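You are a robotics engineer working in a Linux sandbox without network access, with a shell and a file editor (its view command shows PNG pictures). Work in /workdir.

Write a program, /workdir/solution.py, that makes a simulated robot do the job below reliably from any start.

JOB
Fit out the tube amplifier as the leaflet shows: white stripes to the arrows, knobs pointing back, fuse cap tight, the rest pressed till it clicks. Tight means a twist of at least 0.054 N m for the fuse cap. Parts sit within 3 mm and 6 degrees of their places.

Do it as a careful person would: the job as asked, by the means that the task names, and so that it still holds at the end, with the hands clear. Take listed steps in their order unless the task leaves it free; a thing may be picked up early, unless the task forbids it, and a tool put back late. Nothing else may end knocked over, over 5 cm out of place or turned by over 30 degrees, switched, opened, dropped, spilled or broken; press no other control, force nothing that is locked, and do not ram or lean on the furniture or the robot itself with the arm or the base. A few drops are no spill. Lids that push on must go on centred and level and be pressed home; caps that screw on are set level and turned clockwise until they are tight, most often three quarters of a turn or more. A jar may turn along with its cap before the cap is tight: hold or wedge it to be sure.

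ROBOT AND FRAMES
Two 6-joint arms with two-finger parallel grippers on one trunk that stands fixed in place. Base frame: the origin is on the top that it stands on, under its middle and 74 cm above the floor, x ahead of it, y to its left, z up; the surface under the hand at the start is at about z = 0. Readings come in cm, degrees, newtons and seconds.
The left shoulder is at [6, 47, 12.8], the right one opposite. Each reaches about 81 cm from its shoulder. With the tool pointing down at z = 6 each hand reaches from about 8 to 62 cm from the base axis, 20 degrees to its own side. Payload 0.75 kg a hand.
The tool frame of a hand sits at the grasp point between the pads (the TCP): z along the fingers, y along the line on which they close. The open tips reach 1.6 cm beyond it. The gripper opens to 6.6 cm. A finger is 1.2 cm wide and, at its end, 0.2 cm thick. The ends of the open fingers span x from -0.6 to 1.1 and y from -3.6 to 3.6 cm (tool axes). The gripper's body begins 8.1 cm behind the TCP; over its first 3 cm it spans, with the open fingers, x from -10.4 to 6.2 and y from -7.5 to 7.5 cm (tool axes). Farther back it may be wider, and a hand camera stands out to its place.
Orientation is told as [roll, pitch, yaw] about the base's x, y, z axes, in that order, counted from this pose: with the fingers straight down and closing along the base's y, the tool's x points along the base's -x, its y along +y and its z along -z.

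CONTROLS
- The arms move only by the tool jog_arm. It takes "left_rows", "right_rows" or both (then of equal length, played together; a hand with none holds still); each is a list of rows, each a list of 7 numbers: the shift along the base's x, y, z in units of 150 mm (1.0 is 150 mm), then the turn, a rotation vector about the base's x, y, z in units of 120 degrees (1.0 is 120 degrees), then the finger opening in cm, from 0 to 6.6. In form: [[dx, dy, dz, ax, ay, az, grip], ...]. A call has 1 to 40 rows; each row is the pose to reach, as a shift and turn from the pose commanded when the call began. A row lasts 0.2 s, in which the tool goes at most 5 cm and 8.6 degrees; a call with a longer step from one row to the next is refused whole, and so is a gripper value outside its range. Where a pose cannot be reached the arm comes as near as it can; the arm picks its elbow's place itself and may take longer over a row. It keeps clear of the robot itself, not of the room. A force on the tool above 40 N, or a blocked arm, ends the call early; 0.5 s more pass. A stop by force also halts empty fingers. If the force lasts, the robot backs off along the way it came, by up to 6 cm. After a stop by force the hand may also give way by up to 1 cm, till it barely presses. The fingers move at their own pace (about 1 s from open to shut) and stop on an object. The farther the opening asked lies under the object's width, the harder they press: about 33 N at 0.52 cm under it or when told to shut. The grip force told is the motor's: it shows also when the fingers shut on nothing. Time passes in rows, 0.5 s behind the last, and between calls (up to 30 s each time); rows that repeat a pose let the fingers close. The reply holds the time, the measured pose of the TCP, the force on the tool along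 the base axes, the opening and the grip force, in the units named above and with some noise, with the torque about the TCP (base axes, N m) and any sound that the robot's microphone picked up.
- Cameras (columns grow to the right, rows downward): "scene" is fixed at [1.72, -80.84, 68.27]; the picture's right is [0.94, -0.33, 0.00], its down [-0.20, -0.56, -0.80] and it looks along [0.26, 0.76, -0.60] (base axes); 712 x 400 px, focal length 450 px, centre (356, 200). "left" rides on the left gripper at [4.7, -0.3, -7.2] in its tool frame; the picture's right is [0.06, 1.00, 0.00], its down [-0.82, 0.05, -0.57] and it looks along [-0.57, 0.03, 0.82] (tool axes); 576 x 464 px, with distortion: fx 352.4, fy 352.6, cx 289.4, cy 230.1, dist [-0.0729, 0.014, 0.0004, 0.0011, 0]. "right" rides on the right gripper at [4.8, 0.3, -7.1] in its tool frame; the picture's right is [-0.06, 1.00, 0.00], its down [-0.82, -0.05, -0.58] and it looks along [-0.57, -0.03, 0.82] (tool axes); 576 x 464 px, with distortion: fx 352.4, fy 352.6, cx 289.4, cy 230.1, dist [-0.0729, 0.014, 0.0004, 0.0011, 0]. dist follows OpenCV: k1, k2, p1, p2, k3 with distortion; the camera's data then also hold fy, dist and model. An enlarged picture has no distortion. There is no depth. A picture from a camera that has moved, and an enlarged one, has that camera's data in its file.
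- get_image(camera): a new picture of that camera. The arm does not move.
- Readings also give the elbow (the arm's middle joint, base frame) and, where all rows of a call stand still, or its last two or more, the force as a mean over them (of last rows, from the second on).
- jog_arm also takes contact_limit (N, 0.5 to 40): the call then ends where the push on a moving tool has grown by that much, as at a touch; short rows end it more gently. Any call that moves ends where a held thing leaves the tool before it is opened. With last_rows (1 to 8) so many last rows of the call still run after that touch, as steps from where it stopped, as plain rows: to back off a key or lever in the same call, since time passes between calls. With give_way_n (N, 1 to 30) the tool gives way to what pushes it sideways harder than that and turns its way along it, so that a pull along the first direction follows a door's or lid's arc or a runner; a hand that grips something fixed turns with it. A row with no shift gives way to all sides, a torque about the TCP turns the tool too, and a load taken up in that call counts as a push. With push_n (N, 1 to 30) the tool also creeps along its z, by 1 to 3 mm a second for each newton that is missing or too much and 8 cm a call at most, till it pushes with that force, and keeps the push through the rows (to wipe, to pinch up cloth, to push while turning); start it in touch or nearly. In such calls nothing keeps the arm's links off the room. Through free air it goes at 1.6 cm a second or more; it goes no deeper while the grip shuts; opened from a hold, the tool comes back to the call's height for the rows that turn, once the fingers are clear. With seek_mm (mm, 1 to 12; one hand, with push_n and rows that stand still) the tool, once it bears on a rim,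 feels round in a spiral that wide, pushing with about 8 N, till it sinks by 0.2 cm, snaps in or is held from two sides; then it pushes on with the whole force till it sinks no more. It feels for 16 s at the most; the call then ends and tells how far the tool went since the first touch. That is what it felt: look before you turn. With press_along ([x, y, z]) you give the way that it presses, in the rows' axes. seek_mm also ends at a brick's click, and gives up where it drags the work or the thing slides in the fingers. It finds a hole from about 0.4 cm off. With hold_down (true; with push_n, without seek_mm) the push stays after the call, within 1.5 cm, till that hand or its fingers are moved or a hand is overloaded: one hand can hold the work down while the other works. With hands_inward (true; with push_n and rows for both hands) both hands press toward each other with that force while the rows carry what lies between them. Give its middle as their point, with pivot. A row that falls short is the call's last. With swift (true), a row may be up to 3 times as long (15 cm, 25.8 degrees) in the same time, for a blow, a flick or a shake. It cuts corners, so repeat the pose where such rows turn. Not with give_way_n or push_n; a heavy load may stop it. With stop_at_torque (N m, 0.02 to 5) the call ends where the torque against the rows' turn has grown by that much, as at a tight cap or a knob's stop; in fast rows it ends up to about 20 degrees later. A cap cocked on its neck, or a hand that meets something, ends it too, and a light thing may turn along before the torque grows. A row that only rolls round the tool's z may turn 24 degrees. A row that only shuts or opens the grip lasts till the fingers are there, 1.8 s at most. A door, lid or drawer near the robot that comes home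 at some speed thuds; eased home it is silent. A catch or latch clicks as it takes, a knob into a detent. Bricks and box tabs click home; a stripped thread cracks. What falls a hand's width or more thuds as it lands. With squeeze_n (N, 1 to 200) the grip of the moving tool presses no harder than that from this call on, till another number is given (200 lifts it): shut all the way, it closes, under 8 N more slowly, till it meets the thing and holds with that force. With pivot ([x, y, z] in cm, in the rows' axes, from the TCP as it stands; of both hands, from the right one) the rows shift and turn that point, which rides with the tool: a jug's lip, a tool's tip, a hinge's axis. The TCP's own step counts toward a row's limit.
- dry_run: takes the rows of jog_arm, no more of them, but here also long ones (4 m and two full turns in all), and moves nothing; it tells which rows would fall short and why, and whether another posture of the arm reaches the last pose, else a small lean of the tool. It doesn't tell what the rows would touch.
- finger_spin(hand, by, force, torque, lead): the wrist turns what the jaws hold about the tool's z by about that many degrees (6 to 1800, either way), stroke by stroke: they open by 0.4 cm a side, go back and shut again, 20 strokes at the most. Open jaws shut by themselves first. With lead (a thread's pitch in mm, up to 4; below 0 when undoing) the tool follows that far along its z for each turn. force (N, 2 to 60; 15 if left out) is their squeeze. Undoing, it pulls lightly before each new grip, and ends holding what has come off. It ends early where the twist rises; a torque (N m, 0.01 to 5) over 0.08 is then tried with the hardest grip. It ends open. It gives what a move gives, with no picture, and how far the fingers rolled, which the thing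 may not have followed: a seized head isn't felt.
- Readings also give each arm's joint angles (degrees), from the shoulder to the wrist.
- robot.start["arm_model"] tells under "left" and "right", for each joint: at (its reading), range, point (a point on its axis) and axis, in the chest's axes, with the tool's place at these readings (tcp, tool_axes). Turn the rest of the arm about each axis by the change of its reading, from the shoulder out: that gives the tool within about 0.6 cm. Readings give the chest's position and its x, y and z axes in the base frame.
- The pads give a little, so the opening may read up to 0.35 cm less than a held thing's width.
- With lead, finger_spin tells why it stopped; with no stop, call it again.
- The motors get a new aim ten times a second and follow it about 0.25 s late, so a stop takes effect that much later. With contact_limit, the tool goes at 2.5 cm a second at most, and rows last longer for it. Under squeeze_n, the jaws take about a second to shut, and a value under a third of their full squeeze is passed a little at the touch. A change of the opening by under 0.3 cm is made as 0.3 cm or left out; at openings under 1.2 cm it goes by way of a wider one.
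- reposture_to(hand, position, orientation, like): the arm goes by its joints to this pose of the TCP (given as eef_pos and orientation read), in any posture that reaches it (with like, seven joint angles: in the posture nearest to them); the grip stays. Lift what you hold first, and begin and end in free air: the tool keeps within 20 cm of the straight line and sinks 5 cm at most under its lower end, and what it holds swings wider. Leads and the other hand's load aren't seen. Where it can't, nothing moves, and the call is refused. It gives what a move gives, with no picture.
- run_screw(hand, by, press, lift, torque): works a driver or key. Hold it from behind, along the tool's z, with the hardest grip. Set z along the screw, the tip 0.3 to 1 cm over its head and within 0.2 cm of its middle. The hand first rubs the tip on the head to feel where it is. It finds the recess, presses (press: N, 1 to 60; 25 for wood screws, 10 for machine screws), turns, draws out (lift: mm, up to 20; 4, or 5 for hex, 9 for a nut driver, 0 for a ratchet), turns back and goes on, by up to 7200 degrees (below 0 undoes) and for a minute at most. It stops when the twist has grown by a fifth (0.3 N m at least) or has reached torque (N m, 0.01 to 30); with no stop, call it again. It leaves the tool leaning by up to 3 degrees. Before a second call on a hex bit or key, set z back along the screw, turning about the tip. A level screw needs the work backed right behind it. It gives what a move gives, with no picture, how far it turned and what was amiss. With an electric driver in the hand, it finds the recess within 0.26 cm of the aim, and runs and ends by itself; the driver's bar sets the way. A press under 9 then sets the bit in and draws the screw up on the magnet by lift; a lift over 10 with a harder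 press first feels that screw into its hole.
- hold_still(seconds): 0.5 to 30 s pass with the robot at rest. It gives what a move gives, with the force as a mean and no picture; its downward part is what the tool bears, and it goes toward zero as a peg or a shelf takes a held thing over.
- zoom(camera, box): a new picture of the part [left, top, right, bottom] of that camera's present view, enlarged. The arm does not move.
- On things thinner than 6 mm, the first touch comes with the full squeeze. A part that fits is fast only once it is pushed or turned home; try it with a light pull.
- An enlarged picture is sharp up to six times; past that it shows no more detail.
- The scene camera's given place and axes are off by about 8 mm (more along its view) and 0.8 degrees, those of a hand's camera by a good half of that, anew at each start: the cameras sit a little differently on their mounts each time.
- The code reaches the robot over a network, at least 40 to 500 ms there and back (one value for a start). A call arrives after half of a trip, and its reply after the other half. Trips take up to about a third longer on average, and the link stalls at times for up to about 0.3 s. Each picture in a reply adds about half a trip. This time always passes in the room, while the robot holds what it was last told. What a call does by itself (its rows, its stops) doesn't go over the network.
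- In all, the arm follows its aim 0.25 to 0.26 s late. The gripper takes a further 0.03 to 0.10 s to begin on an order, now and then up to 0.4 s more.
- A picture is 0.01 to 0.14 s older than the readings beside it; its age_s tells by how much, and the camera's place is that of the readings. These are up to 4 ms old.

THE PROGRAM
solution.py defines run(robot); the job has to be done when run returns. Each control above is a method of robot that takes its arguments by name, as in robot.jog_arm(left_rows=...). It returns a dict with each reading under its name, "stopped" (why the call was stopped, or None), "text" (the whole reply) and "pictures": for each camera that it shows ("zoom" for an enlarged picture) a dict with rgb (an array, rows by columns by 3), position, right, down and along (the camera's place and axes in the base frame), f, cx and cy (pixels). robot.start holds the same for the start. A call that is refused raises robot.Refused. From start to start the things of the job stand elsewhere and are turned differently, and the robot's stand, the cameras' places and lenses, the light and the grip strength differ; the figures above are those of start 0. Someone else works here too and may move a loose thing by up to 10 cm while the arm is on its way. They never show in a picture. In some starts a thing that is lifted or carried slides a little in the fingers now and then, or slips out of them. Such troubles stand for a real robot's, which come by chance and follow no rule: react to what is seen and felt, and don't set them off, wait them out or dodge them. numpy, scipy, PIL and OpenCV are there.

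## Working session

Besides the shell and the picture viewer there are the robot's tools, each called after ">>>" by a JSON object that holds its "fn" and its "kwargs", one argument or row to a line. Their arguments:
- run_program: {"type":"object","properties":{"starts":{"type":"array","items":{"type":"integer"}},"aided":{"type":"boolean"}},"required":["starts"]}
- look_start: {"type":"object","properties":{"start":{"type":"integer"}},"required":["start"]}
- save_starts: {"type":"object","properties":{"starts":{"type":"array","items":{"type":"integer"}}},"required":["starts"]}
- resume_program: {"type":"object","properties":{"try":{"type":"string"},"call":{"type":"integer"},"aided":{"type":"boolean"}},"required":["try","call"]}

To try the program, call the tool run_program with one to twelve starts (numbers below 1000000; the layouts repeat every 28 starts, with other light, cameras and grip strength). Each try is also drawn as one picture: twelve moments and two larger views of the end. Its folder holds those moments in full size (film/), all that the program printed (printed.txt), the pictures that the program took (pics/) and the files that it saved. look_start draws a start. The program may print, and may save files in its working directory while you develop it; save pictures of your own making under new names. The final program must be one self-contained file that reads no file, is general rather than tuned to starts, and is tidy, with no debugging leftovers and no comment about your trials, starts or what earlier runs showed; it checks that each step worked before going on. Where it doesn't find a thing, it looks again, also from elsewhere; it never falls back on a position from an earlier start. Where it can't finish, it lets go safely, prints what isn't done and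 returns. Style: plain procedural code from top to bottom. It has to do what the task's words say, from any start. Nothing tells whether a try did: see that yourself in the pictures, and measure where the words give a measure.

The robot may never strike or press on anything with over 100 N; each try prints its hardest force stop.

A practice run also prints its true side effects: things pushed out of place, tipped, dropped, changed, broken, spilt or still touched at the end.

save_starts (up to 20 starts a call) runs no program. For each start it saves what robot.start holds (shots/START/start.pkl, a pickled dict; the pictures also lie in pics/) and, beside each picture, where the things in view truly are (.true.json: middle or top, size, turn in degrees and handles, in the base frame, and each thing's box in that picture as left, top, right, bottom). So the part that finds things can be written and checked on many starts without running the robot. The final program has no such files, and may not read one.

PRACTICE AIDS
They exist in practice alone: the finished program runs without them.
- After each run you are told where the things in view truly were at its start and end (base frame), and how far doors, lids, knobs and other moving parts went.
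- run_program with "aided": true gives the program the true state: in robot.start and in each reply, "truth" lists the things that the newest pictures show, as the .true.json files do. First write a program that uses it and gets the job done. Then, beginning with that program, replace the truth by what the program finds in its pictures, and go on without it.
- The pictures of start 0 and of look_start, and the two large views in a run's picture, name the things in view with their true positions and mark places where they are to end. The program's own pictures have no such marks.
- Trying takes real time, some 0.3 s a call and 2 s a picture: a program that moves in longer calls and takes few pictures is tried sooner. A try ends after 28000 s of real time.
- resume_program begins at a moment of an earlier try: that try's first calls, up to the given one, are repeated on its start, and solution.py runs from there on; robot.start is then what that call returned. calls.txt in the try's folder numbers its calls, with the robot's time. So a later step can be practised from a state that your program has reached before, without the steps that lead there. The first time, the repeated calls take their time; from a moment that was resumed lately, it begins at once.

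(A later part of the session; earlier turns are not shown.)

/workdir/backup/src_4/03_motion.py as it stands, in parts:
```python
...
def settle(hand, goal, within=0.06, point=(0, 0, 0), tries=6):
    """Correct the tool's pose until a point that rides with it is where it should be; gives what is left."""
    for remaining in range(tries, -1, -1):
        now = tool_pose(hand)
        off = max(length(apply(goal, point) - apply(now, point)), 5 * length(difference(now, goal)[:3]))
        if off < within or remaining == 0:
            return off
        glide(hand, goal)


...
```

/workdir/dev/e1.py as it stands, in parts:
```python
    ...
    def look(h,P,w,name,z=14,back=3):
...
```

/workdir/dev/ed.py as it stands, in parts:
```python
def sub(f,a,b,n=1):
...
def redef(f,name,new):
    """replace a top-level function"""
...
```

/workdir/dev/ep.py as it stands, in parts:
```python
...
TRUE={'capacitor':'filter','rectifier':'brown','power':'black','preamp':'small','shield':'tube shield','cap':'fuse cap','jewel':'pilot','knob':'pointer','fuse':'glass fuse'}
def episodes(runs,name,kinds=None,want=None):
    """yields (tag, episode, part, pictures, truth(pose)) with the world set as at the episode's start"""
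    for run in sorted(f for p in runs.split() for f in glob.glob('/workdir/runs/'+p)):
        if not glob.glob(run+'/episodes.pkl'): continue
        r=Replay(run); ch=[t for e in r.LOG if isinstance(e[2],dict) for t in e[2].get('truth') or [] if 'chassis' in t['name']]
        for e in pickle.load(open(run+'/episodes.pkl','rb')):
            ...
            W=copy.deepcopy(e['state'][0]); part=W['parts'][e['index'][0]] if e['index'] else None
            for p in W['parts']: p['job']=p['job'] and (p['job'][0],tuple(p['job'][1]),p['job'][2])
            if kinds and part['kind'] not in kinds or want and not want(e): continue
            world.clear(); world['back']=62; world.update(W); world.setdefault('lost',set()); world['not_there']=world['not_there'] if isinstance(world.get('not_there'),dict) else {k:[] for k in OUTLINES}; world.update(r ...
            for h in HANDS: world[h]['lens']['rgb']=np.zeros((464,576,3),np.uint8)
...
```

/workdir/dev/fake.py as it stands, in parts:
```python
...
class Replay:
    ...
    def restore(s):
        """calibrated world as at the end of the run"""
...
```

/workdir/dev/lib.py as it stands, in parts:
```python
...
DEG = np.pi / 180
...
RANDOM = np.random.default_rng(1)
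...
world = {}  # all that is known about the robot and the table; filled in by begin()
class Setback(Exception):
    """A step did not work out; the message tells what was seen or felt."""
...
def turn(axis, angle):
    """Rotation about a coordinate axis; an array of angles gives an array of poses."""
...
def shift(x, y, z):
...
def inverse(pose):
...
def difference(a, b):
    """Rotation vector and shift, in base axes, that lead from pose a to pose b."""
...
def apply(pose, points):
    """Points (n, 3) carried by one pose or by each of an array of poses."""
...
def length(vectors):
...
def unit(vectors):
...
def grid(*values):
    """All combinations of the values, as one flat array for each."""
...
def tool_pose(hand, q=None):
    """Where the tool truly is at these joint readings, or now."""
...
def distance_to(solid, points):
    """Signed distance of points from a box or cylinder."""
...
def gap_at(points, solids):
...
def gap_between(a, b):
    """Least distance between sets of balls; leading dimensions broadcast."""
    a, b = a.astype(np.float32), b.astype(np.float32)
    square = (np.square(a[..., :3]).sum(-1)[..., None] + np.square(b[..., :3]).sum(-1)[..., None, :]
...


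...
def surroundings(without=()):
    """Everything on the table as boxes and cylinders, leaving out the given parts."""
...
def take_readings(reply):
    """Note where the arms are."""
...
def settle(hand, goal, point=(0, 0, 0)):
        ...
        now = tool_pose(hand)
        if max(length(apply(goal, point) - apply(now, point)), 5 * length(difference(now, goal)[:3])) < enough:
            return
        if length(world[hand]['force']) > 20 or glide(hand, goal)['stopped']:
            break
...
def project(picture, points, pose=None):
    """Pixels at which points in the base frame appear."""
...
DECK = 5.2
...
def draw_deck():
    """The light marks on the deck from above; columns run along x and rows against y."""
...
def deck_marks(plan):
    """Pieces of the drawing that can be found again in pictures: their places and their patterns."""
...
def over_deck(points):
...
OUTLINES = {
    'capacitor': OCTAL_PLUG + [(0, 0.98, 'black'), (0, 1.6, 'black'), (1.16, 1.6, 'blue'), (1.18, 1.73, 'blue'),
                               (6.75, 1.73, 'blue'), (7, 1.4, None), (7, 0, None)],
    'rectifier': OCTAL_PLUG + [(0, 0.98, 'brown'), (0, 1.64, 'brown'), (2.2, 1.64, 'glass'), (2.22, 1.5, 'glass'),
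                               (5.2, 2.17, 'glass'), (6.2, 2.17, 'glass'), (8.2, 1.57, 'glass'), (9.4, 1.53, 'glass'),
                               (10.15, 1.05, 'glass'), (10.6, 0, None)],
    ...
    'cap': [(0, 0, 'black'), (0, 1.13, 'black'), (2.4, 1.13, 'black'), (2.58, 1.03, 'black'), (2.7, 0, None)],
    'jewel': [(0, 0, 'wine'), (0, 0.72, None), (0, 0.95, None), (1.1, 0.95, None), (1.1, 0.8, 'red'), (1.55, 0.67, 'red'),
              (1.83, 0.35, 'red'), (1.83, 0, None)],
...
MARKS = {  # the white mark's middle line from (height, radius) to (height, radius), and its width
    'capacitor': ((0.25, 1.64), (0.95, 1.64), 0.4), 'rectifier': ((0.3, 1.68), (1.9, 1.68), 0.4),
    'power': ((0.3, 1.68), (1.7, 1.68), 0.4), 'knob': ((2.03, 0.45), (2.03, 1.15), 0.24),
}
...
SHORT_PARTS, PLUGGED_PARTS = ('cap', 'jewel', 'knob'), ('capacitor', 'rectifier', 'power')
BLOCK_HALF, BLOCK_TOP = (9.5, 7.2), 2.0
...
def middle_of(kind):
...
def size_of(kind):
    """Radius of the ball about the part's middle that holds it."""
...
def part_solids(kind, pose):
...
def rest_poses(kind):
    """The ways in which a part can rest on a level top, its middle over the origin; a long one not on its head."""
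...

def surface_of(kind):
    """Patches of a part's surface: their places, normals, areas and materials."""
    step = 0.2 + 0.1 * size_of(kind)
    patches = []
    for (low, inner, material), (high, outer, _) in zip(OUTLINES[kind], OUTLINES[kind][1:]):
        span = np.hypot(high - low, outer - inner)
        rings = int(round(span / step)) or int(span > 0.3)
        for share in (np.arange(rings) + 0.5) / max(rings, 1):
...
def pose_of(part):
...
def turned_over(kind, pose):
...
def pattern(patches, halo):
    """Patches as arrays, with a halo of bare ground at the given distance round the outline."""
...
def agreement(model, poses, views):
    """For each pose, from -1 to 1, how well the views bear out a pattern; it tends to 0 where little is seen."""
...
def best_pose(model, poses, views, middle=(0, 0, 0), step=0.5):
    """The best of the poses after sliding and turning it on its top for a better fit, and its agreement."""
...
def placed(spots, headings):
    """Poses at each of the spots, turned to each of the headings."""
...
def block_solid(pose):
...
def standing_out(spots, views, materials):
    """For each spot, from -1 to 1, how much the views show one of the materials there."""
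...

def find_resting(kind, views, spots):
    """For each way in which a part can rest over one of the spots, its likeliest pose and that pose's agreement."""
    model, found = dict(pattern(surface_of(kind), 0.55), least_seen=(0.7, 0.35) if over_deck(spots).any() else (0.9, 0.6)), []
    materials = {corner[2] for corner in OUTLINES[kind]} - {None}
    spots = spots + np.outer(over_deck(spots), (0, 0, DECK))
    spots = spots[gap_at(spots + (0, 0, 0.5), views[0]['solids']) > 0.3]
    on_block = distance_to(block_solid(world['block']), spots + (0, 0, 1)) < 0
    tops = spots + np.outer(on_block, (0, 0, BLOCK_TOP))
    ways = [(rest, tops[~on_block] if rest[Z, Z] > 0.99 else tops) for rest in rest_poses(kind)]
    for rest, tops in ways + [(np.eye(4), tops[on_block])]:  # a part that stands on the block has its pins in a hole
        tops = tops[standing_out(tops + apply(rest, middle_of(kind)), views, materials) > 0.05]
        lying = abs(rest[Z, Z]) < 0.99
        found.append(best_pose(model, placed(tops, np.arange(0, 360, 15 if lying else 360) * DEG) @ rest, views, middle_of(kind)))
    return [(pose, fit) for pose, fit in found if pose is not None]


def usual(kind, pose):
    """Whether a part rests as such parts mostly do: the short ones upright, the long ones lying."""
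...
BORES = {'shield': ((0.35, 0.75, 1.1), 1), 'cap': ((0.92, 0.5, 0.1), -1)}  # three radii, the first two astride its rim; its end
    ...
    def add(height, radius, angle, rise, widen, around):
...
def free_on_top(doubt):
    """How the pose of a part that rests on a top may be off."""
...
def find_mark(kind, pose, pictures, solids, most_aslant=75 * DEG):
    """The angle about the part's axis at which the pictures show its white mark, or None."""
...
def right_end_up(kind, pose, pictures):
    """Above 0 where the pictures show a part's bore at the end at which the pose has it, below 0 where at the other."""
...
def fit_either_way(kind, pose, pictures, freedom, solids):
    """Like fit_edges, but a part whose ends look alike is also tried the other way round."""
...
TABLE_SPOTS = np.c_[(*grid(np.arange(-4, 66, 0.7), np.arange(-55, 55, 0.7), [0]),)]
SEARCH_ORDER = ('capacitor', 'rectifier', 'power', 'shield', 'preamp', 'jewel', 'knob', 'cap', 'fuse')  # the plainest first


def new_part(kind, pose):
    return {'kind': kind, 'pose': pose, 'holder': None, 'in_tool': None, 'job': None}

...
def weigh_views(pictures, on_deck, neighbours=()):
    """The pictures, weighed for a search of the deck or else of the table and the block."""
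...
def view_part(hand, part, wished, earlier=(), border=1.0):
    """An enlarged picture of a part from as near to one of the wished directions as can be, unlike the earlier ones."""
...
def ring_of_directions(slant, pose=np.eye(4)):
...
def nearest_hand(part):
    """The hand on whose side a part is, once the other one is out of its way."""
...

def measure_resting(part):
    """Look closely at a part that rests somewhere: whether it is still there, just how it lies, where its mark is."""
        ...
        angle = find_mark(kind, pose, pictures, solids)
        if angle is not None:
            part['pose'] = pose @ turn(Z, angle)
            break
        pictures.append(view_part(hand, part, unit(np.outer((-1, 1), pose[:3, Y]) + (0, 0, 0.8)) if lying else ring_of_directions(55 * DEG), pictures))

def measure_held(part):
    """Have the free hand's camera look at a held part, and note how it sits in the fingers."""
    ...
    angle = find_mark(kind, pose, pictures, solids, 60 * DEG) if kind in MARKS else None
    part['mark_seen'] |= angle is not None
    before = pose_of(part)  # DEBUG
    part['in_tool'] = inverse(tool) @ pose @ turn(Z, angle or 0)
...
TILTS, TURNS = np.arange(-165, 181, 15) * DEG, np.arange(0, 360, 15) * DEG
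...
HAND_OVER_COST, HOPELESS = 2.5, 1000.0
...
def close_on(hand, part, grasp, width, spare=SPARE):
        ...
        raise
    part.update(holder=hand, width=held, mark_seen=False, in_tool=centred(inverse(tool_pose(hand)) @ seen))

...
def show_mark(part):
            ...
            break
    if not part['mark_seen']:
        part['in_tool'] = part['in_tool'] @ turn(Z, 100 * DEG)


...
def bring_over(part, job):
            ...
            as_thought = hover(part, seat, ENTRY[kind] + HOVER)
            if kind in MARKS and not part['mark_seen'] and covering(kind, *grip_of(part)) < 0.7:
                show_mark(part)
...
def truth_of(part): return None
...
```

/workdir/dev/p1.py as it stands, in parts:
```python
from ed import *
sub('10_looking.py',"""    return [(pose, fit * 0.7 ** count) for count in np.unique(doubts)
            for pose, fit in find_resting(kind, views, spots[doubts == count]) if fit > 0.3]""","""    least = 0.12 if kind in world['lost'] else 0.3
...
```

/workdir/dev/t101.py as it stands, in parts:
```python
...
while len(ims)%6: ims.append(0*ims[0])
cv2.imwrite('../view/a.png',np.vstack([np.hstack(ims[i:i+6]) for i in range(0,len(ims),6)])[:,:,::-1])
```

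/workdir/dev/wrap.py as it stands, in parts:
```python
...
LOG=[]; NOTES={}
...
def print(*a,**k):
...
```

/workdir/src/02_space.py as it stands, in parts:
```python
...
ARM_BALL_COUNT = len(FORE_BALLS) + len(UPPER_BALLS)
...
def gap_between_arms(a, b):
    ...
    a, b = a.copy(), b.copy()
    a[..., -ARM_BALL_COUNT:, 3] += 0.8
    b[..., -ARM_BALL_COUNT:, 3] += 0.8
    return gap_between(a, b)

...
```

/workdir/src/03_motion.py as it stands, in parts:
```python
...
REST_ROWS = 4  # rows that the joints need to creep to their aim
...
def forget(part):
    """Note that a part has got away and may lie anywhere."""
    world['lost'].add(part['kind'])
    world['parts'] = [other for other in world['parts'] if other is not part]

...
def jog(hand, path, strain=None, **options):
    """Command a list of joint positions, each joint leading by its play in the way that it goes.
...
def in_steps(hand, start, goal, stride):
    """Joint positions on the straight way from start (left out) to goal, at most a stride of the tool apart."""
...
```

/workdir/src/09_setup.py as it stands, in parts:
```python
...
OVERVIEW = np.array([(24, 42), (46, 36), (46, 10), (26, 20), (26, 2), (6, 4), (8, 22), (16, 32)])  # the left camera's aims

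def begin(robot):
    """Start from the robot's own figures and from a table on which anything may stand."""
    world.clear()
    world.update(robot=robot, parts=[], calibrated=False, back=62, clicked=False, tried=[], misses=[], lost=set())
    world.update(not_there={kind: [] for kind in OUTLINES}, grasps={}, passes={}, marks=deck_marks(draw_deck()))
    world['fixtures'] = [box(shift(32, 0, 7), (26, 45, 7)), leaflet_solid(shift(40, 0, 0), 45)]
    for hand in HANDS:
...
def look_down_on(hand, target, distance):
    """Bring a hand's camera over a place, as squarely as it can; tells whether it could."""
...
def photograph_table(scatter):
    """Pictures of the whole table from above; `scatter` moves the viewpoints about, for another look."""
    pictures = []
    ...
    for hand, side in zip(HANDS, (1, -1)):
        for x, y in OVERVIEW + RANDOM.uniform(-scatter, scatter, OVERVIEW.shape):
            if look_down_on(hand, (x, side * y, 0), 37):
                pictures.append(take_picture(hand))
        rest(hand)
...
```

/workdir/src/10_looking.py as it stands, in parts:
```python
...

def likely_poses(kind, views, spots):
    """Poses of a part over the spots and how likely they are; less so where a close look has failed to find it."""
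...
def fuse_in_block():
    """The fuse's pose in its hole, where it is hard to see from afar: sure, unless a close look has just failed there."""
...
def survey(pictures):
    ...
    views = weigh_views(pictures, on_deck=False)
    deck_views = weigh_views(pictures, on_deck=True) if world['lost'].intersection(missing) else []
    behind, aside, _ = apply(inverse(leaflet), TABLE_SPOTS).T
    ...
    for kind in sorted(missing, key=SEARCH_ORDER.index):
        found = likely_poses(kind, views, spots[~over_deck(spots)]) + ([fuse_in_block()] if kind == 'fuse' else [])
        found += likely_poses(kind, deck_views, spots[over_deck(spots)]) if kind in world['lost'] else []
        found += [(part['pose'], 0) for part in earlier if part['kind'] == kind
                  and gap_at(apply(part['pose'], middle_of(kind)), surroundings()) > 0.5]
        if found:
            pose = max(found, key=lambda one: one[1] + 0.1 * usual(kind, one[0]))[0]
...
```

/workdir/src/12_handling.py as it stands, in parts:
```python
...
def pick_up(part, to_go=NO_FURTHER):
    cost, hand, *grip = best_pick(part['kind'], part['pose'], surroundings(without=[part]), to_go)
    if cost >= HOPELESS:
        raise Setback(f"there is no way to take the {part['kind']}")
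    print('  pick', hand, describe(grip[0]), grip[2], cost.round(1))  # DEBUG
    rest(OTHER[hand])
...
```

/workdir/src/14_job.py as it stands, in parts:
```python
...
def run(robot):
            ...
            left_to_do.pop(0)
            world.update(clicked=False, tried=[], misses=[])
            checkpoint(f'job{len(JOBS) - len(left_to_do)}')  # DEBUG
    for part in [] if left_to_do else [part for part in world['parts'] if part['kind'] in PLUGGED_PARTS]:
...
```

```bash
cd /workdir/dev; cat > t105.py <<'E'
from ep import *
import lib
ims=[]; kind=sys.argv[1]
want=sys.argv[2].split()
for tag,e,part,P,truth in episodes(' '.join({w.split('/')[0]+'_start'+w.split('/')[1].split(':')[0] for w in want}),'measure_resting',[kind]):
    if tag not in want: continue
    pose=[p for p in e['after'] if p['kind']==kind][e['index'][0]-[p['kind'] for p in e['after']].index(kind)]['pose']
    for p in P[:2]:
        c=project(p,apply(pose,middle_of(kind))); r=int(p['f']*(size_of(kind)+float(sys.argv[3]))/length(p['pose'][:3,3]-pose[:3,3]))
        im=cv2.getRectSubPix(p['rgb'],(2*r,2*r),tuple(map(float,c))); im=cv2.resize(im,(240,240))
        im=(255*(im/255.)**0.7).astype(np.uint8); cv2.putText(im,tag,(3,14),0,.45,(255,255,0),1); ims.append(im)
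while len(ims)%6: ims.append(0*ims[0])
cv2.imwrite('../view/a.png',np.vstack([np.hstack(ims[i:i+6]) for i in range(0,len(ims),6)])[:,:,::-1])
E
rm -f ../view/a.png; OMP_NUM_THREADS=1 python3 t105.py jewel "049/181:1237 049/181:1306 049/181:1387 049/181:1494 049/200:1539 049/200:1616 049/200:1723 049/200:1929 049/206:1375" 1.2; python3 -c "
from lib import *
for k in SHORT_PARTS: print(k,[(round(np.arccos(r[2,2])/DEG),round(apply(r,middle_of(k))[2],2)) for r in rest_poses(k)])"
```

```text
cap [(0, np.float64(1.35)), (90, np.float64(1.13)), (174, np.float64(1.34))]
jewel [(0, np.float64(0.92)), (90, np.float64(0.95)), (122, np.float64(0.9)), (139, np.float64(0.92)), (180, np.float64(0.92))]
knob [(0, np.float64(1.0)), (106, np.float64(1.31)), (128, np.float64(1.41)), (180, np.float64(1.0))]
```

View /workdir/view/a.png

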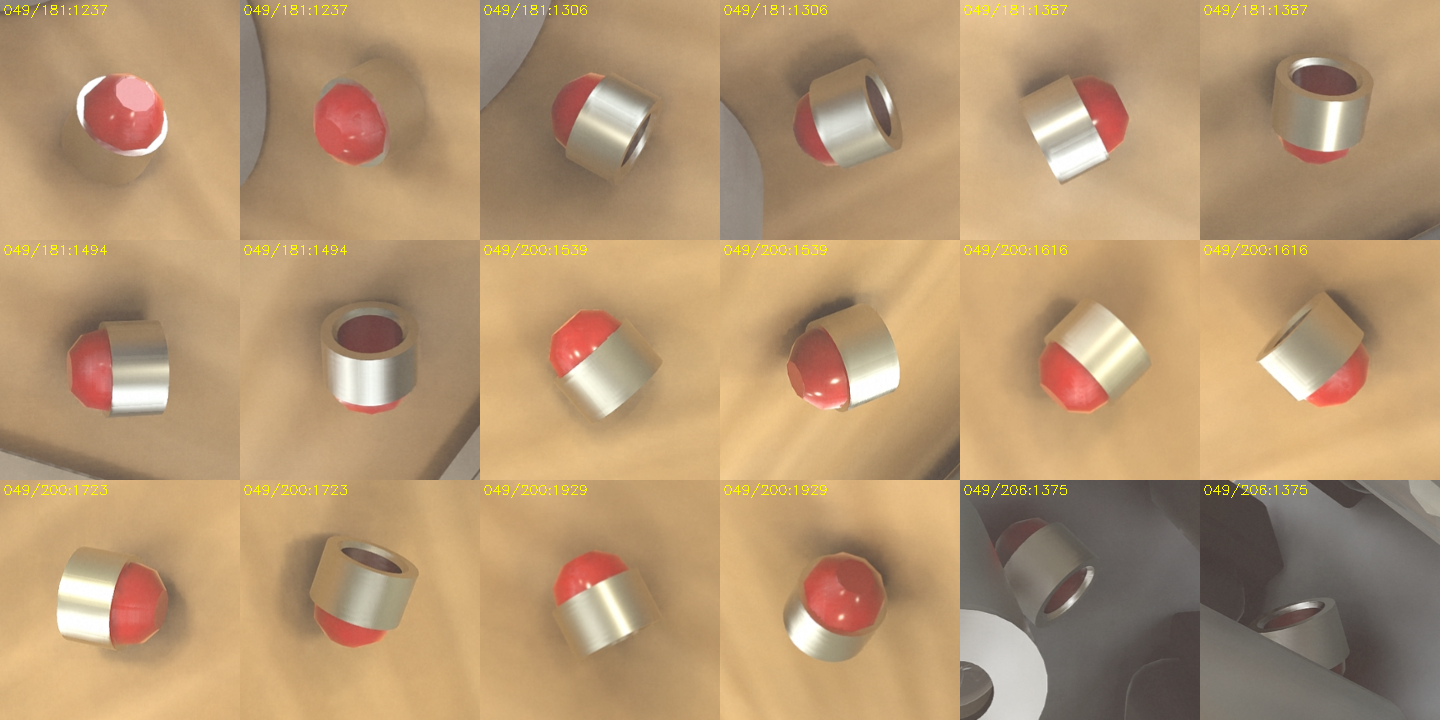

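```bash
cd /workdir/dev; OMP_NUM_THREADS=1 python3 t100.py "049_start181 049_start200 049_start206 049_start187" jewel | sed 's/array//g;s/np.float32//;s/0\././g' | cut -c1-260
```

```text
049/181:1237 OK [(.84)] (([ .15,  .27, -.01]), 0, 0) | prior .84 [(1.0, .9, .84, .75), (.0, 1.0, .48, .76), (-.5, .9, .47, .7), (-.8, 1.0, .47, .38), (-1.0, .8, .52, .16)]
049/181:1306 OK [(.69)] (([ .1 ,  .32, -.06]), 88, 87) | prior .48 [(1.0, 1.0, .69, .08), (-.0, 1.0, .5, .23), (-.5, .9, .43, .21), (-.8, .9, .4, .05), (-1.0, .9, .55, .03)]
049/181:1387 OK [(.64)] (([ .05,  .08, -.04]), 88, 88) | prior .64 []
049/181:1494 no (([ .36, -.04, -.02]), 98, 98) | prior .58 []
049/181:1553 no (([ .36, -.03, -.02]), 98, 98) | prior .59 []
049/181:1608 no (([34.98, 28.32, -.02]), 98, 82) | prior .45 []
049/181:1667 no (([36.33, 29.42, -.  ]), 98, 129) | prior .43 []
049/187:1462 OK [(.86)] (([-.18, -.15, -.02]), 0, 0) | prior .86 [(1.0, .9, .86, .84), (-.0, .9, .55, .78), (-.5, .9, .45, .69), (-.8, .9, .46, .46), (-1.0, .9, .48, .26)]
049/187:1525 OK [(.83)] (([-.25, -.17,  .03]), 0, 1) | prior .84 [(1.0, .9, .83, .86), (.0, .9, .52, .83), (-.5, .9, .44, .72), (-.8, .9, .49, .51), (-1.0, .9, .53, .32)]
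049/187:1592 no (([ 4.88, 15.24,  5.18]), 135, 45) | prior .44 []
049/187:1644 no (([ 4.88, 15.23,  5.18]), 135, 45) | prior .45 []
049/187:1695 no (([-15.04,   3.15,   5.18]), 135, 45) | prior .53 []
049/187:1752 OK [(.68)] (([ .01, -.24, -.03]), 135, 79) | prior .64 [(1.0, 6.1, .59, .14), (-.0, 6.2, .58, .29), (-.5, 6.1, .68, .57), (-.7, 6.1, .53, .16), (-1.0, 6.1, .51, .27)]
049/200:1467 OK [(.88)] (([ .15, -.02, -.01]), 0, 0) | prior .88 [(1.0, .9, .88, .75), (.0, 1.0, .52, .75), (-.5, .9, .57, .53), (-.8, .9, .5, .36), (-1.0, .9, .56, .21)]
049/200:1539 OK [(.66)] (([.21, .06, .01]), 88, 101) | prior .39 [(1.0, .9, .64, .35), (-.0, .9, .66, .78), (-.5, .9, .53, .41), (-.8, .9, .53, .27), (-1.0, .9, .61, .04)]
049/200:1616 OK [(.63)] (([.11, .12, .  ]), 88, 88) | prior .63 [(1.0, .9, .63, .21), (.0, 1.0, .45, .53), (-.5, 1.0, .63, .2), (-.7, .9, .65, .06), (-1.0, .9, .56, .02)]
049/200:1723 OK [(.65)] (([ .13, -.06,  .01]), 98, 98) | prior .64 [(1.0, .9, .65, .25), (.0, 1.0, .4, .34), (-.5, .9, .57, .33), (-.8, .9, .61, .14), (-1.0, .9, .39, .19)]
049/200:1874 no (([-.18,  .17, -.02]), 98, 98) | prior .57 []
049/200:1929 OK [(.66)] (([ .12,  .05, -.01]), 98, 98) | prior .48 [(1.0, .9, .66, .48), (.0, .9, .58, .68), (-.5, .9, .53, .49), (-.8, .9, .55, .35), (-1.0, .9, .5, .13)]
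049/206:1302 OK [(.87)] (([ .02,  .06, -.02]), 0, 0) | prior .87 [(1.0, .9, .87, .76), (.0, 1.0, .49, .73), (-.5, .9, .54, .5), (-.8, .9, .48, .29), (-1.0, .9, .56, .2)]
049/206:1375 no (([-.86,  .92, -.  ]), 134, 101) | prior .46 [(1.0, 6.1, .42, .18), (.0, 6.1, .41, .24), (-.5, 6.1, .52, .23), (-.8, 6.1, .53, .23), (-1.0, 6.1, .32, .22)]
049/206:1428 no (([ 2.63,  .73, -.02]), 134, 134) | prior .47 []
049/206:1489 no (([-3.15,  1.75, -.02]), 134, 134) | prior .00 []
049/206:1543 no (([-.77,  1.07, -.  ]), 134, 99) | prior .42 []
049/206:1598 no (([ 2.74,  .74, -.02]), 134, 134) | prior .46 []
```

```bash
cd /workdir/dev; grep -n "DROP fuse" -A10 ../runs/049_start193/debug.txt | cut -c1-150;  for s in 181 184 187 190 197 206; do grep -A8 "DROP fuse" ../runs/049_start$s/debug.txt | grep -E "rest fit|pick" | tr '\n' ' '; echo; done; cat > t106.py <<'E'
from fake import *
R=Replay('/workdir/runs/'+sys.argv[1]); R.restore(); h=sys.argv[2]
for i in range(int(sys.argv[3]),int(sys.argv[4])):
    e=R.LOG[i]
    if e[0]!='jog_arm': print(i,e[0]); continue
    world['parts']=[]; take_readings(e[2]); T=tool_pose(h)
    print(i,[k[0]+str(len(v)) for k,v in e[1].items() if 'rows' in k],apply(T,(0,0,1.6)),T[:3,2],world[h]['force'],world[h]['width'])
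E
OMP_NUM_THREADS=1 python3 t106.py 049_start193 left 1070 1090;  OMP_NUM_THREADS=1 python3 t100.py "049_start197" knob | sed 's/array//g;s/np.float32//;s/0\././g' | cut -c1-260; rm -f ../view/a.png; OMP_NUM_THREADS=1 python3 t105.py knob "049/197:1859 049/197:1920 049/197:2085 049/197:2170" 1.5
```

```text
173:DROP fuse  [21.68 38.59 10.44]
174-fuse: dropped
175-== fuse 1
176-  chassis [12, 14, 14, 11] [ 0.    0.    0.05  0.   -0.    0.  ]
177-  rest fit 0.75 [0.17 0.09 0.06] t90 y175
178-  pick left h0.4/t90/a0 0.6 18.0
179-  relook 0.79 [-0.11  0.03 -0.01]
180-fuse: the left hand is held up on its way
181-== fuse 2
182-  chassis [9, 14, 11] [ 0.    0.   -0.   -0.01  0.01  0.  ]
183-fuse: the fuse is no longer where it was seen
  rest fit 0.66 [0.83 0.98 1.63] t0 y-108   pick left h3.1/t30/a165 1.2 2.5 
  rest fit 0.79 [0.06 0.08 0.04] t0 y-111   pick left h3.1/t30/a60 1.2 1.6 
  rest fit 0.79 [-0.   -0.03  0.05] t0 y-94   pick left h3.2/t0/a270 1.2 0.8 
  rest fit 0.72 [ 0.06 -0.2  -0.02] t90 y-169   pick left h2.8/t90/a165 1.2 8.4 
  rest fit 0.78 [0.07 0.12 0.03] t90 y-104   pick left h2.9/t75/a165 1.2 11.4 
  rest fit 0.75 [0.05 0.12 0.02] t90 y-147   pick left h2.8/t90/a180 0.6 17.6 
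1070 zoom
1071 ['l3'] [19.8  33.09  8.62] [ 0.46  0.8  -0.4 ] [ 0.1 -1.1  0.9] 1.82
1072 ['l12'] [23.76 34.25 10.37] [ 0.24  0.72 -0.65] [ 0.3 -0.4 -0.3] 1.82
1073 ['l28'] [21.75 39.01  7.17] [-0.05  0.08 -1.  ] [ 1.5 -1.6  0.5] 1.82
1074 ['l7'] [21.72 39.27  6.86] [-0.01 -0.01 -1.  ] [ 1.6 -0.6  1.3] 1.82
1075 zoom
1076 ['l3'] [21.71 39.3   6.85] [-0.01 -0.01 -1.  ] [ 0.4 -0.9 -0.7] 1.25
1077 ['l8'] [21.57 39.19  4.38] [-0.01 -0.01 -1.  ] [ 0.7 -0.2  1.3] 1.25
1078 ['l5'] [21.55 39.27  4.28] [-0.01 -0.   -1.  ] [-1.8  1.  -0.3] 1.25
1079 ['l5'] [21.58 39.16  4.36] [-0.01 -0.01 -1.  ] [-0.2  0.3 -1.8] 1.25
1080 ['l5'] [21.67 39.16  4.43] [-0.01 -0.01 -1.  ] [ 0.4  0.7 -2. ] 1.25
1081 ['l8'] [21.84 39.36  2.01] [-0.   -0.01 -1.  ] [-0.9 -0.4  1.1] 1.25
1082 ['l5'] [21.84 39.37  1.99] [ 0. -0. -1.] [-0.7  3.3 11.7] 1.22
1083 ['l5'] [21.84 39.37  1.99] [-0.   -0.01 -1.  ] [-2.1  6.3 16.8] 1.22
1084 ['l5'] [21.85 39.37  1.99] [-0.   -0.01 -1.  ] [-0.4 10.2 19.1] 1.22
1085 ['l3'] [21.85 39.36  1.99] [-0.   -0.01 -1.  ] [-0.9 10.1 19.7] 1.22
1086 ['l8'] [21.29 38.71  6.68] [-0.03 -0.01 -1.  ] [ 0.1  0.1 -1.8] 1.25
1087 ['l8'] [21.34 38.69  6.73] [-0.03 -0.02 -1.  ] [ 0.9  0.5 -1.4] 1.25
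1088 ['r8'] [21.38 38.7   6.74] [-0.03 -0.02 -1.  ] [-0.1  0.9 -2. ] 1.25
1089 ['l11'] [23.16 21.   22.88] [-0.22 -0.39 -0.89] [-1.   1.2 -2.2] 1.25
049/197:1733 OK [(.82)] (([ .03,  .08, -.01]), 0, 0) | prior .82 [(1.0, 1.0, .82, .51), (-.3, 1.3, .47, .53), (-.6, 1.3, .46, .46), (-1.0, 1.0, .42, .32)]
049/197:1805 OK [(.85)] (([ .13,  .08, -.01]), 0, 0) | prior .84 [(1.0, 1.0, .85, .57), (-.3, 1.3, .53, .55), (-.6, 1.4, .51, .54), (-1.0, 1.0, .44, .38)]
049/197:1859 no (([ .04, -.01,  .4 ]), 104, 104) | prior .52 [(1.0, 1.0, .52, .19), (-.3, 1.3, .4, .21), (-.6, 1.4, .43, .22), (-1.0, .9, .43, .22)]
049/197:1920 no (([-.15,  .09,  .4 ]), 104, 104) | prior .51 [(1.0, .9, .51, .2), (-.3, 1.3, .39, .27), (-.6, 1.4, .43, .24), (-1.0, .9, .42, .22)]
049/197:1975 no (([-15.93,   6.69,   5.6 ]), 0, 0) | prior .25 []
049/197:2031 no (([-23.74,  16.05,   .4 ]), 104, 104) | prior .34 []
049/197:2085 OK [(.53)] (([-.21,  .47,  .04]), 104, 25) | prior .49 [(1.0, 1.0, .45, .2), (-.3, 1.3, .47, .35), (-.6, 1.4, .53, .37), (-1.0, 1.0, .48, .31)]
049/197:2170 no (([-.27,  .06,  .4 ]), 104, 104) | prior .46 [(1.0, 1.0, .46, .24), (-.3, 1.3, .4, .41), (-.6, 1.4, .39, .34), (-1.0, 1.0, .46, .29)]Traceback (most recent call last):
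  File "/workdir/dev/t105.py", line 7, in <module>
    pose=[p for p in e['after'] if p['kind']==kind][e['index'][0]-[p['kind'] for p in e['after']].index(kind)]['pose']
         ~~~~~~~~~~~~~~~~~~~~~~~~~~~~~~~~~~~~~~~~~~^^^^^^^^^^^^^^^^^^^^^^^^^^^^^^^^^^^^^^^^^^^^^^^^^^^^^^^^^^^
IndexError: list index out of range
```

View /workdir/view/a.png

```text
The path /workdir/view/a.png does not exist. Please provide a valid path.
```

```bash
cd /workdir/dev; sed -i "s/^    pose=\[p for p in e\['after'\].*/    pose=e['after'][e['index'][0]]['pose']/" t105.py; rm -f ../view/a.png; OMP_NUM_THREADS=1 python3 t105.py knob "049/197:1859 049/197:1920 049/197:2085 049/197:2170 049/187:2024" 1.5
```

```text
(no output)
```

View /workdir/view/a.png

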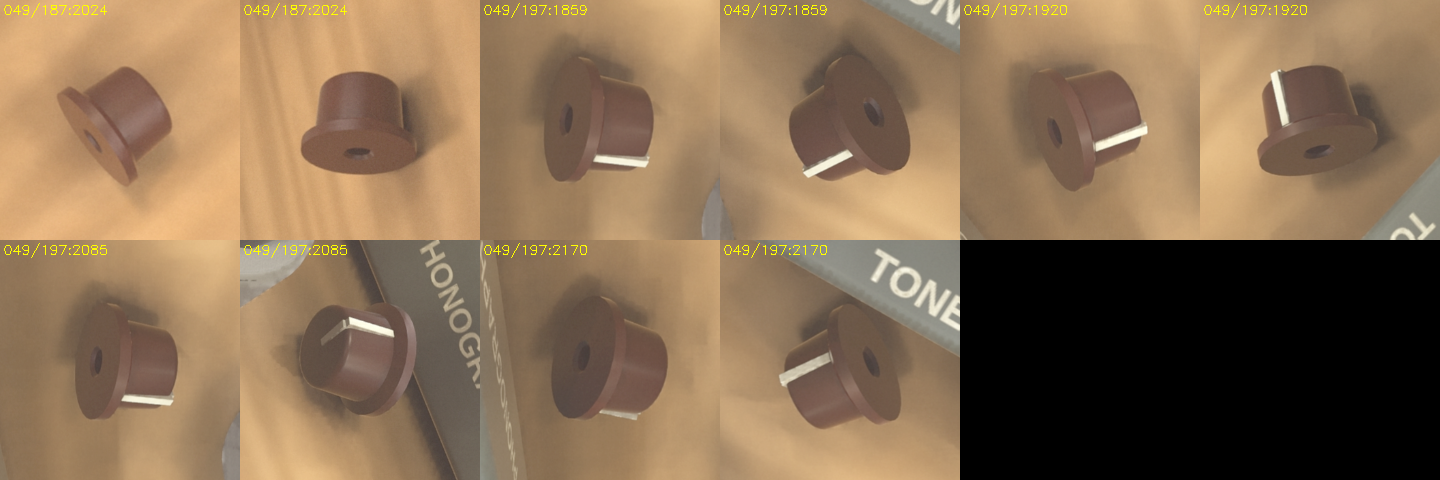

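```bash
cd /workdir/dev; python3 - <<'E'
from ed import *
sub('06_parts.py',"(0, 0.72, None), (0, 0.95, None), (1.1, 0.95, None)","(0, 0.72, None), (0, 0.95, 'chrome'), (1.1, 0.95, None)")
sub('06_parts.py','''def surface_of(kind):
    """Patches of a part's surface: their places, normals, areas and materials."""
''','''def surface_of(kind, lying):
    """Patches of a part's surface: their places, normals, areas and materials; upright, chrome mirrors the table."""
''')
sub('06_parts.py','''        span = np.hypot(high - low, outer - inner)
''','''        span, material = np.hypot(high - low, outer - inner), {'chrome': 'silver' if lying else None}.get(material, material)
''')
redef('07_finding.py','find_resting','''
def find_resting(kind, views, spots):
    """For each way in which a part can rest over one of the spots, its likeliest pose and that pose's agreement."""
    least_seen, found = (0.7, 0.35) if over_deck(spots).any() else (0.9, 0.6), []
    spots = spots + np.outer(over_deck(spots), (0, 0, DECK))
    spots = spots[gap_at(spots + (0, 0, 0.5), views[0]['solids']) > 0.3]
    on_block = distance_to(block_solid(world['block']), spots + (0, 0, 1)) < 0
    tops = spots + np.outer(on_block, (0, 0, BLOCK_TOP))
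    ways = [(rest, tops[~on_block] if rest[Z, Z] > 0.99 else tops) for rest in rest_poses(kind)]
    for rest, tops in ways + [(np.eye(4), tops[on_block])]:  # a part that stands on the block has its pins in a hole
        lying = abs(rest[Z, Z]) < 0.99
        patches = surface_of(kind, lying)
        tops = tops[standing_out(tops + apply(rest, middle_of(kind)), views, {patch[3] for patch in patches} - {None}) > 0.05]
        poses = placed(tops, np.arange(0, 360, 15 if lying else 360) * DEG) @ rest
        found.append(best_pose(dict(pattern(patches, 0.55), least_seen=least_seen), poses, views, middle_of(kind)))
    return [(pose, fit) for pose, fit in found if pose is not None]
''')
s=open('/workdir/src/10_looking.py').read()
a=s.index('def measure_resting'); b=s.index('def measure_held')
new='''def poses_like(kind, pose):
    """The poses that a part's colours do not tell from this one: the thin fuse shifted, a short lying part swung round."""
    if kind == 'fuse':
        return shift(*grid((-0.5, 0, 0.5), (-0.5, 0, 0.5), [0])) @ pose
    middle = shift(*apply(pose, middle_of(kind)))
    swings = TURNS if kind in SHORT_PARTS and kind in world['lost'] and abs(pose[Z, Z]) < 0.9 else np.zeros(1)
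    return middle @ turn(Z, swings) @ inverse(middle) @ pose


def fit_resting(part, pictures, solids):
    """The pose in which close pictures show a part to rest, about where it was thought to be."""
    kind, middle, guesses = part['kind'], apply(part['pose'], middle_of(part['kind'])), [(part['pose'], 0)]
    if kind != 'fuse' or kind in world['lost']:
        neighbours = [s for other in world['parts'] if other is not part for s in part_solids(other['kind'], other['pose'])]
        near = (length(TABLE_SPOTS[:, :2] - middle[:2]) < 2.2) & (over_deck(TABLE_SPOTS) == over_deck(middle))
        guesses += find_resting(kind, weigh_views(pictures, over_deck(middle), neighbours), TABLE_SPOTS[near])
    fits = [(*fit_either_way(kind, like, pictures, free_on_top(0.25), solids), max(colour, 0))
            for guess, colour in guesses for like in poses_like(kind, guess)]
    pose, fit, colour = max(fits, key=lambda one: one[1] + 0.4 * one[2] + 0.08 * usual(kind, one[0]))
    if fit + 0.4 * min(colour, 0.45) < 0.64:
        world['not_there'][kind].append(middle)
        raise Setback(f'the {kind} is no longer where it was seen')
    print('  rest fit', round(fit, 2), truth_of(dict(part, pose=pose)))  # DEBUG
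    return pose


def measure_resting(part):
    """Look closely at a part that rests somewhere: whether it is still there, just how it lies, where its mark is."""
    kind, solids, hand = part['kind'], surroundings(without=[part]), nearest_hand(part)
    lying, ends = abs(part['pose'][Z, Z]) < 0.9, np.outer((1, -1), part['pose'][:3, Z])
    pictures = [view_part(hand, part, ring_of_directions(0 if lying else 35 * DEG), border=2.5)]
    wished = unit(ends + (0, 0, 1)) if kind in BORES and lying else ring_of_directions(45 * DEG)
    pictures.append(view_part(hand, part, wished, pictures, border=2.5))
    pose = fit_resting(part, pictures, solids)
    lying, ends = abs(pose[Z, Z]) < 0.9, np.outer((1, -1), pose[:3, Z])
    for _ in range(2 if kind in BORES else 0):
        if abs(right_end_up(kind, pose, pictures)) < 0.03:
            pictures.append(view_part(hand, part, unit(ends + (0, 0, 0.7)), border=2.5))
    if kind in BORES and right_end_up(kind, pose, pictures) < 0:
        pose = turned_over(kind, pose)
    part.update(pose=pose, mark=UNKNOWN)
    wished = unit(np.outer((-1, 1), pose[:3, Y]) + (0, 0, 0.8)) if lying else ring_of_directions(55 * DEG)
    for _ in range(3 if kind in MARKS else 0):
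        angle = find_mark(kind, pose, pictures, solids)
        if angle is not None:
            part.update(pose=pose @ turn(Z, angle), mark=KNOWN)
            break
        pictures.append(view_part(hand, part, wished, pictures))


'''
s=s[:a]+new+s[b:]
open('/workdir/src/10_looking.py','w').write(s)
sub('10_looking.py',"""  # the plainest first
""","""  # the plainest first
UNKNOWN, KNOWN, CHECKED = range(3)  # where a part's mark is; checked means seen in the fingers that hold it now
""")
sub('10_looking.py',"'in_tool': None, 'job': None}","'in_tool': None, 'job': None, 'mark': UNKNOWN}")
sub('10_looking.py',"    part['mark_seen'] |= angle is not None\n","    if angle is not None:\n        part['mark'] = CHECKED\n")
sub('12_handling.py',"width=held, mark_seen=False, in_tool","width=held, mark=min(part['mark'], KNOWN), in_tool")
sub('12_handling.py',"""    if not part['mark_seen']:
        part['in_tool'] = part['in_tool'] @ turn(Z, 100 * DEG)
""","""    if part['mark'] == UNKNOWN:
        part['in_tool'] = part['in_tool'] @ turn(Z, 100 * DEG)
    else:
        part['mark'] = CHECKED
""")
sub('12_handling.py',"if kind in MARKS and not part['mark_seen'] and","if kind in MARKS and part['mark'] != CHECKED and")
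sub('03_motion.py',"""        if max(length(apply(goal, point) - apply(now, point)), 5 * length(difference(now, goal)[:3])) < enough:
            return
        if length(world[hand]['force']) > 20 or""","""        off = max(length(apply(goal, point) - apply(now, point)), 5 * length(difference(now, goal)[:3]))
        if off < enough or (off < 0.35 and length(world[hand]['force']) > 9):
            return
        if length(world[hand]['force']) > 20 or""")
E
./build.sh -; sed -i "s/for p in W\['parts'\]: p\['job'\]=/for p in W['parts']: p.setdefault('mark',0); p['job']=/" ep.py; cat > t107.py <<'E'
from ep import *
import lib,time
for tag,e,part,P,truth in episodes(sys.argv[1],'measure_resting',sys.argv[2].split()):
    k=part['kind']
    if k not in world['lost']: continue
    t0=truth(k,part['pose'])
    if t0 is None or length(t0[0])>2.5: continue
    lib.print=lambda *a:out.append(round(float(a[1]),2)); out=[]; t=time.time()
    try: pose=fit_resting(part,P[:2],surroundings([part])); r=truth(k,pose); res=f'{out} {r[0]} tilt {r[1]} believed {np.arccos(np.clip(pose[2,2],-1,1))/DEG:.0f}'
    except Setback as x: res=f'no {t0[1]}'
    if t0[1]>10: print(tag,k,res,'%.0fs'%(time.time()-t))
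E
(OMP_NUM_THREADS=1 timeout 570 python3 t107.py "049_* 048_*" jewel > /tmp/o1.txt & OMP_NUM_THREADS=1 timeout 570 python3 t107.py "049_* 048_*" knob > /tmp/o2.txt; wait); cat /tmp/o1.txt /tmp/o2.txt
```

```text
2604 solution.py
048/4:2618 jewel [0.82] [ 0.16  0.14 -0.03] tilt 88 believed 89 8s
048/7:2362 jewel [0.79] [0.03 0.03 0.04] tilt 122 believed 122 8s
048/7:2416 jewel [0.79] [0.02 0.01 0.06] tilt 122 believed 123 8s
048/7:2522 jewel [0.79] [0.04 0.01 0.06] tilt 122 believed 122 8s
049/181:1306 jewel [0.77] [ 0.15  0.29 -0.04] tilt 88 believed 89 9s
049/181:1387 jewel [0.8] [ 0.01  0.07 -0.03] tilt 88 believed 89 7s
049/181:1494 jewel [0.69] [ 0.11  0.1  -0.11] tilt 98 believed 91 7s
049/181:1553 jewel [0.69] [ 0.11  0.07 -0.1 ] tilt 98 believed 91 7s
049/187:1752 jewel [0.77] [-0.2  -0.11  0.06] tilt 135 believed 137 9s
049/190:1875 jewel [0.84] [ 0.16 -0.05 -0.01] tilt 88 believed 90 8s
049/190:1916 jewel [0.8] [ 0.09 -0.24 -0.  ] tilt 88 believed 89 7s
049/190:1975 jewel [0.86] [ 0.12 -0.26 -0.  ] tilt 88 believed 90 9s
049/190:2026 jewel [0.8] [ 0.2  -0.29  0.  ] tilt 88 believed 89 9s
049/193:1811 jewel [0.75] [0.01 0.09 0.03] tilt 135 believed 138 9s
049/193:1851 jewel [0.75] [-0.01  0.16 -0.01] tilt 135 believed 138 9s
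049/200:1539 jewel [0.85] [ 0.15  0.02 -0.03] tilt 88 believed 90 8s
049/200:1616 jewel [0.84] [ 0.12  0.01 -0.05] tilt 88 believed 90 6s
049/200:1723 jewel [0.75] [ 0.05 -0.06 -0.02] tilt 98 believed 92 7s
049/200:1874 jewel [0.69] [ 0.1   0.14 -0.04] tilt 98 believed 91 6s
049/200:1929 jewel [0.76] [ 0.15  0.14 -0.05] tilt 98 believed 92 8s
049/206:1375 jewel [0.62] [ 0.34  0.08 -0.01] tilt 134 believed 122 7s
049/206:1543 jewel no 134 2s
048/13:2183 knob no 104 1s
048/13:2235 knob [0.73] [0.25 0.22 0.12] tilt 104 believed 105 4s
048/13:2398 knob [0.8] [0.3  0.27 0.09] tilt 104 believed 104 4s
048/3:2901 knob [0.78] [-0.02 -0.18  0.06] tilt 104 believed 105 5s
048/3:2935 knob [0.86] [ 0.09 -0.14  0.08] tilt 104 believed 104 5s
049/184:1486 knob [0.8] [-0.    0.1   0.06] tilt 104 believed 104 5s
049/187:2024 knob [0.81] [-0.28 -0.02  0.13] tilt 104 believed 104 6s
049/197:1859 knob [0.76] [0.07 0.09 0.1 ] tilt 104 believed 104 4s
049/197:1920 knob [0.74] [0.01 0.12 0.11] tilt 104 believed 104 4s
049/197:2085 knob [0.77] [0.05 0.16 0.08] tilt 104 believed 105 4s
049/197:2170 knob [0.73] [0.07 0.19 0.06] tilt 104 believed 104 4s
049/206:1724 knob [0.85] [0.09 0.08 0.11] tilt 104 believed 104 6s
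049/206:1766 knob [0.84] [0.1  0.16 0.1 ] tilt 104 believed 104 6s
```

```bash
cd /workdir/dev; python3 - <<'E'
from ed import *
sub('03_motion.py','''    """Note that a part has got away and may lie anywhere."""
    world['lost'].add(part['kind'])
''','''    """Note where a part has got away; it may now lie anywhere."""
    world['lost'][part['kind']] = pose_of(part)[:3, 3] * (1, 1, 0)
''')
redef('03_motion.py','follow','''
def go_towards(hand, goal, stride=3.5):
    """Go to a joint position in a straight line, as far as the robot lets the arm; gives the last reply."""
    for _ in range(8):
        path = list(in_steps(hand, world[hand]['q'], goal, stride))
        reply = jog(hand, [(world[hand]['q'] + path[0]) / 2] + path[:24] + path[:24][-1:] * REST_ROWS)
        if reply['stopped']:
            raise Setback(f"the {hand} arm was stopped: {reply['stopped']}")
        if len(path) <= 24 or reply['cut_short']:
            break
    return reply


def follow(hand, corners):
    """Go through the joint positions; where the robot holds the arm back, go back and keep farther off from then on."""
    for corner in corners:
        world[hand]['trail'].append(world[hand]['q'])
        reply = go_towards(hand, corner)
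        off = difference(tool_pose(hand), tool_pose(hand, corner))
        if length(off[:3]) > 8 * DEG or length(off[3:]) > 3.5:
            world['berth'] += 0.7 * ('other arm' in reply['text'])
            go_towards(hand, world[hand]['trail'].pop())
            raise Setback(f'the {hand} arm fell short of its aim')
''')
sub('02_space.py','''    a[..., -ARM_BALL_COUNT:, 3] += 0.8
    b[..., -ARM_BALL_COUNT:, 3] += 0.8
''','''    a[..., -ARM_BALL_COUNT:, 3] += world['berth']
    b[..., -ARM_BALL_COUNT:, 3] += world['berth']
''')
sub('09_setup.py','''    world.update(robot=robot, parts=[], calibrated=False, back=62, clicked=False, tried=[], misses=[], lost=set())
    world.update(not_there={kind: [] for kind in OUTLINES}, grasps={}, passes={}, marks=deck_marks(draw_deck()))
''','''    world.update(robot=robot, parts=[], calibrated=False, back=62, grasps={}, passes={}, marks=deck_marks(draw_deck()))
    world.update(lost={}, in_vain={kind: [] for kind in OUTLINES})
    wipe_slate()
''')
sub('09_setup.py','''def begin(robot):''','''def wipe_slate():
    """Forget what was heard and what was tried for the last part."""
    world.update(clicked=False, tried=[], misses=[], berth=0.8)


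def begin(robot):''')
sub('14_job.py',"            world.update(clicked=False, tried=[], misses=[])\n","            wipe_slate()\n")
sub('09_setup.py','''        for x, y in OVERVIEW + RANDOM.uniform(-scatter, scatter, OVERVIEW.shape):
            if look_down_on(hand, (x, side * y, 0), 37):
''','''        aims = [((x, side * y, 0), 37) for x, y in OVERVIEW + RANDOM.uniform(-scatter, scatter, OVERVIEW.shape)]
        for target, distance in aims + [(place, 27) for place in world['lost'].values() if side * place[Y] > -15]:
            if look_down_on(hand, target, distance):
''')
sub('09_setup.py','"""Pictures of the whole table from above; `scatter` moves the viewpoints about, for another look."""','"""Pictures of the whole table, and of where parts got away; `scatter` moves the viewpoints, for another look."""')
redef('10_looking.py','likely_poses','''
def likely_poses(kind, views, spots, last_places):
    """Poses of a part over the spots and how likely: less where it was sought in vain or far from where it got away."""
    doubts, least = np.zeros(len(spots)) + sum(length((spots - place)[:, :2]) < 3 for place in world['in_vain'][kind]), 0.3
    if kind in world['lost']:
        away = np.min([length((spots - place)[:, :2]) for place in [world['lost'][kind], *last_places]], 0)
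        doubts, least = doubts + np.digitize(away, (10, 22)), 0.12
    return [(pose, fit * 0.7 ** count) for count in np.unique(doubts)
            for pose, fit in find_resting(kind, views, spots[doubts == count]) if fit > least]
''')
sub('10_looking.py',"world['not_there']","world['in_vain']",2)
sub('10_looking.py',"if world['lost'].intersection(missing) else []","if set(missing) & set(world['lost']) else []")
sub('10_looking.py','''        found = likely_poses(kind, views, spots[~over_deck(spots)]) + ([fuse_in_block()] if kind == 'fuse' else [])
        found += likely_poses(kind, deck_views, spots[over_deck(spots)]) if kind in world['lost'] else []
        found += [(part['pose'], 0) for part in earlier if part['kind'] == kind
                  and gap_at(apply(part['pose'], middle_of(kind)), surroundings()) > 0.5]
''','''        last = [part['pose'] for part in earlier if part['kind'] == kind
                and gap_at(apply(part['pose'], middle_of(kind)), surroundings()) > 0.5]
        places = [pose[:3, 3] for pose in last if all(length((pose[:3, 3] - place)[:2]) > 5 for place in world['in_vain'][kind])]
        found = [(pose, 0) for pose in last] + likely_poses(kind, views, spots[~over_deck(spots)], places)
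        found += likely_poses(kind, deck_views, spots[over_deck(spots)], places) if kind in world['lost'] else []
        found += [fuse_in_block()] if kind == 'fuse' else []
''')
sub('12_handling.py','''    if cost >= HOPELESS:
        raise Setback(f"there is no way to take''','''    if cost >= HOPELESS:
        world['in_vain'][part['kind']].append(apply(part['pose'], middle_of(part['kind'])))
        raise Setback(f"there is no way to take''')
E
./build.sh -; grep -n "not_there\|mark_seen" ../src/*; cat t61.py | head -30
python3 - <<'E'
s=open('/workdir/dev/ep.py').read()
s=s.replace("world.setdefault('lost',set()); world['not_there']=world['not_there'] if isinstance(world.get('not_there'),dict) else {k:[] for k in OUTLINES};","world.setdefault('berth',.8); world['lost']=lost_of(run,e,world.get('lost',{})); world.setdefault('in_vain',world['not_there'] if isinstance(world.get('not_there'),dict) else {k:[] for k in OUTLINES});")
s=s.replace("def episodes(","""def lost_of(run,e,lost):
    if isinstance(lost,dict): return lost
    import re
    D={l.split()[1]:np.array(re.findall(r'\\[(.*)\\]',l)[0].split(),float)*(1,1,0) for l in open(run+'/debug.txt') if l.startswith('DROP')}
    return {k:D.get(k,np.array([25,0,0.])) for k in lost}
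def episodes(""")
open('/workdir/dev/ep.py','w').write(s)
E
```

```text
2624 solution.py
from ep import *
import lib
KIND={'fil':'capacitor','bro':'rectifier','bla':'power','sma':'preamp','tub':'shield','fus':'cap','pil':'jewel','poi':'knob','gla':'fuse'}
def judge(e,tag):
    r=world['robot']; ch=[t for x in r.LOG if isinstance(x[2],dict) for t in x[2].get('truth') or [] if 'chassis' in t['name']][0]
    M=world['chassis']@shift(-.1,.3,0)@inverse(shift(*ch['centre'][:2],0)@turn(Z,ch['yaw']*DEG)); T={}
    for p in e['pictures']:
        for t in r.LOG[p['call']][2].get('truth') or []:
            if t['name'][:3] in KIND: T[t['name'],tuple(np.round(t['centre']))]=t
    out=[]; fitted=[p for p in world['parts'] if p['job']]; used=set()
    for t in T.values():
        k=KIND[t['name'][:3]]; at=apply(M,t['centre']); c=[p for p in world['parts'] if p['kind']==k]
        d=[length(apply(p['pose'],middle_of(k))-at) for p in c]
        if not c or min(d)>2.5: out.append(f'MISS {k}{at.round()} t{t["tilt"]}'); continue
        p=c[np.argmin(d)]; used.add(id(p)); ax=(M@turn(Z,t['yaw']*DEG)@turn(Y,t['tilt']*DEG))[:3,2]; a=abs(np.arccos(np.clip(p['pose'][2,2],-1,1))/DEG-t['tilt'])
        if k in('shield','fuse'): a=min(a,180-a)
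        if min(d)>1 or a>25: out.append(f'{k} off {min(d):.1f}/{a:.0f}')
    out+=[f'FALSE {p["kind"]}{p["pose"][:3,3].round()}' for p in world['parts'] if id(p) not in used and not p['job']]
    print(tag,len(T),'; '.join(out),flush=True)
if __name__=='__main__':
  for tag,e,part,P,truth in episodes(sys.argv[1],'survey'):
    try: survey(P); judge(e,tag)
    except Setback as x: print(tag,x)
```

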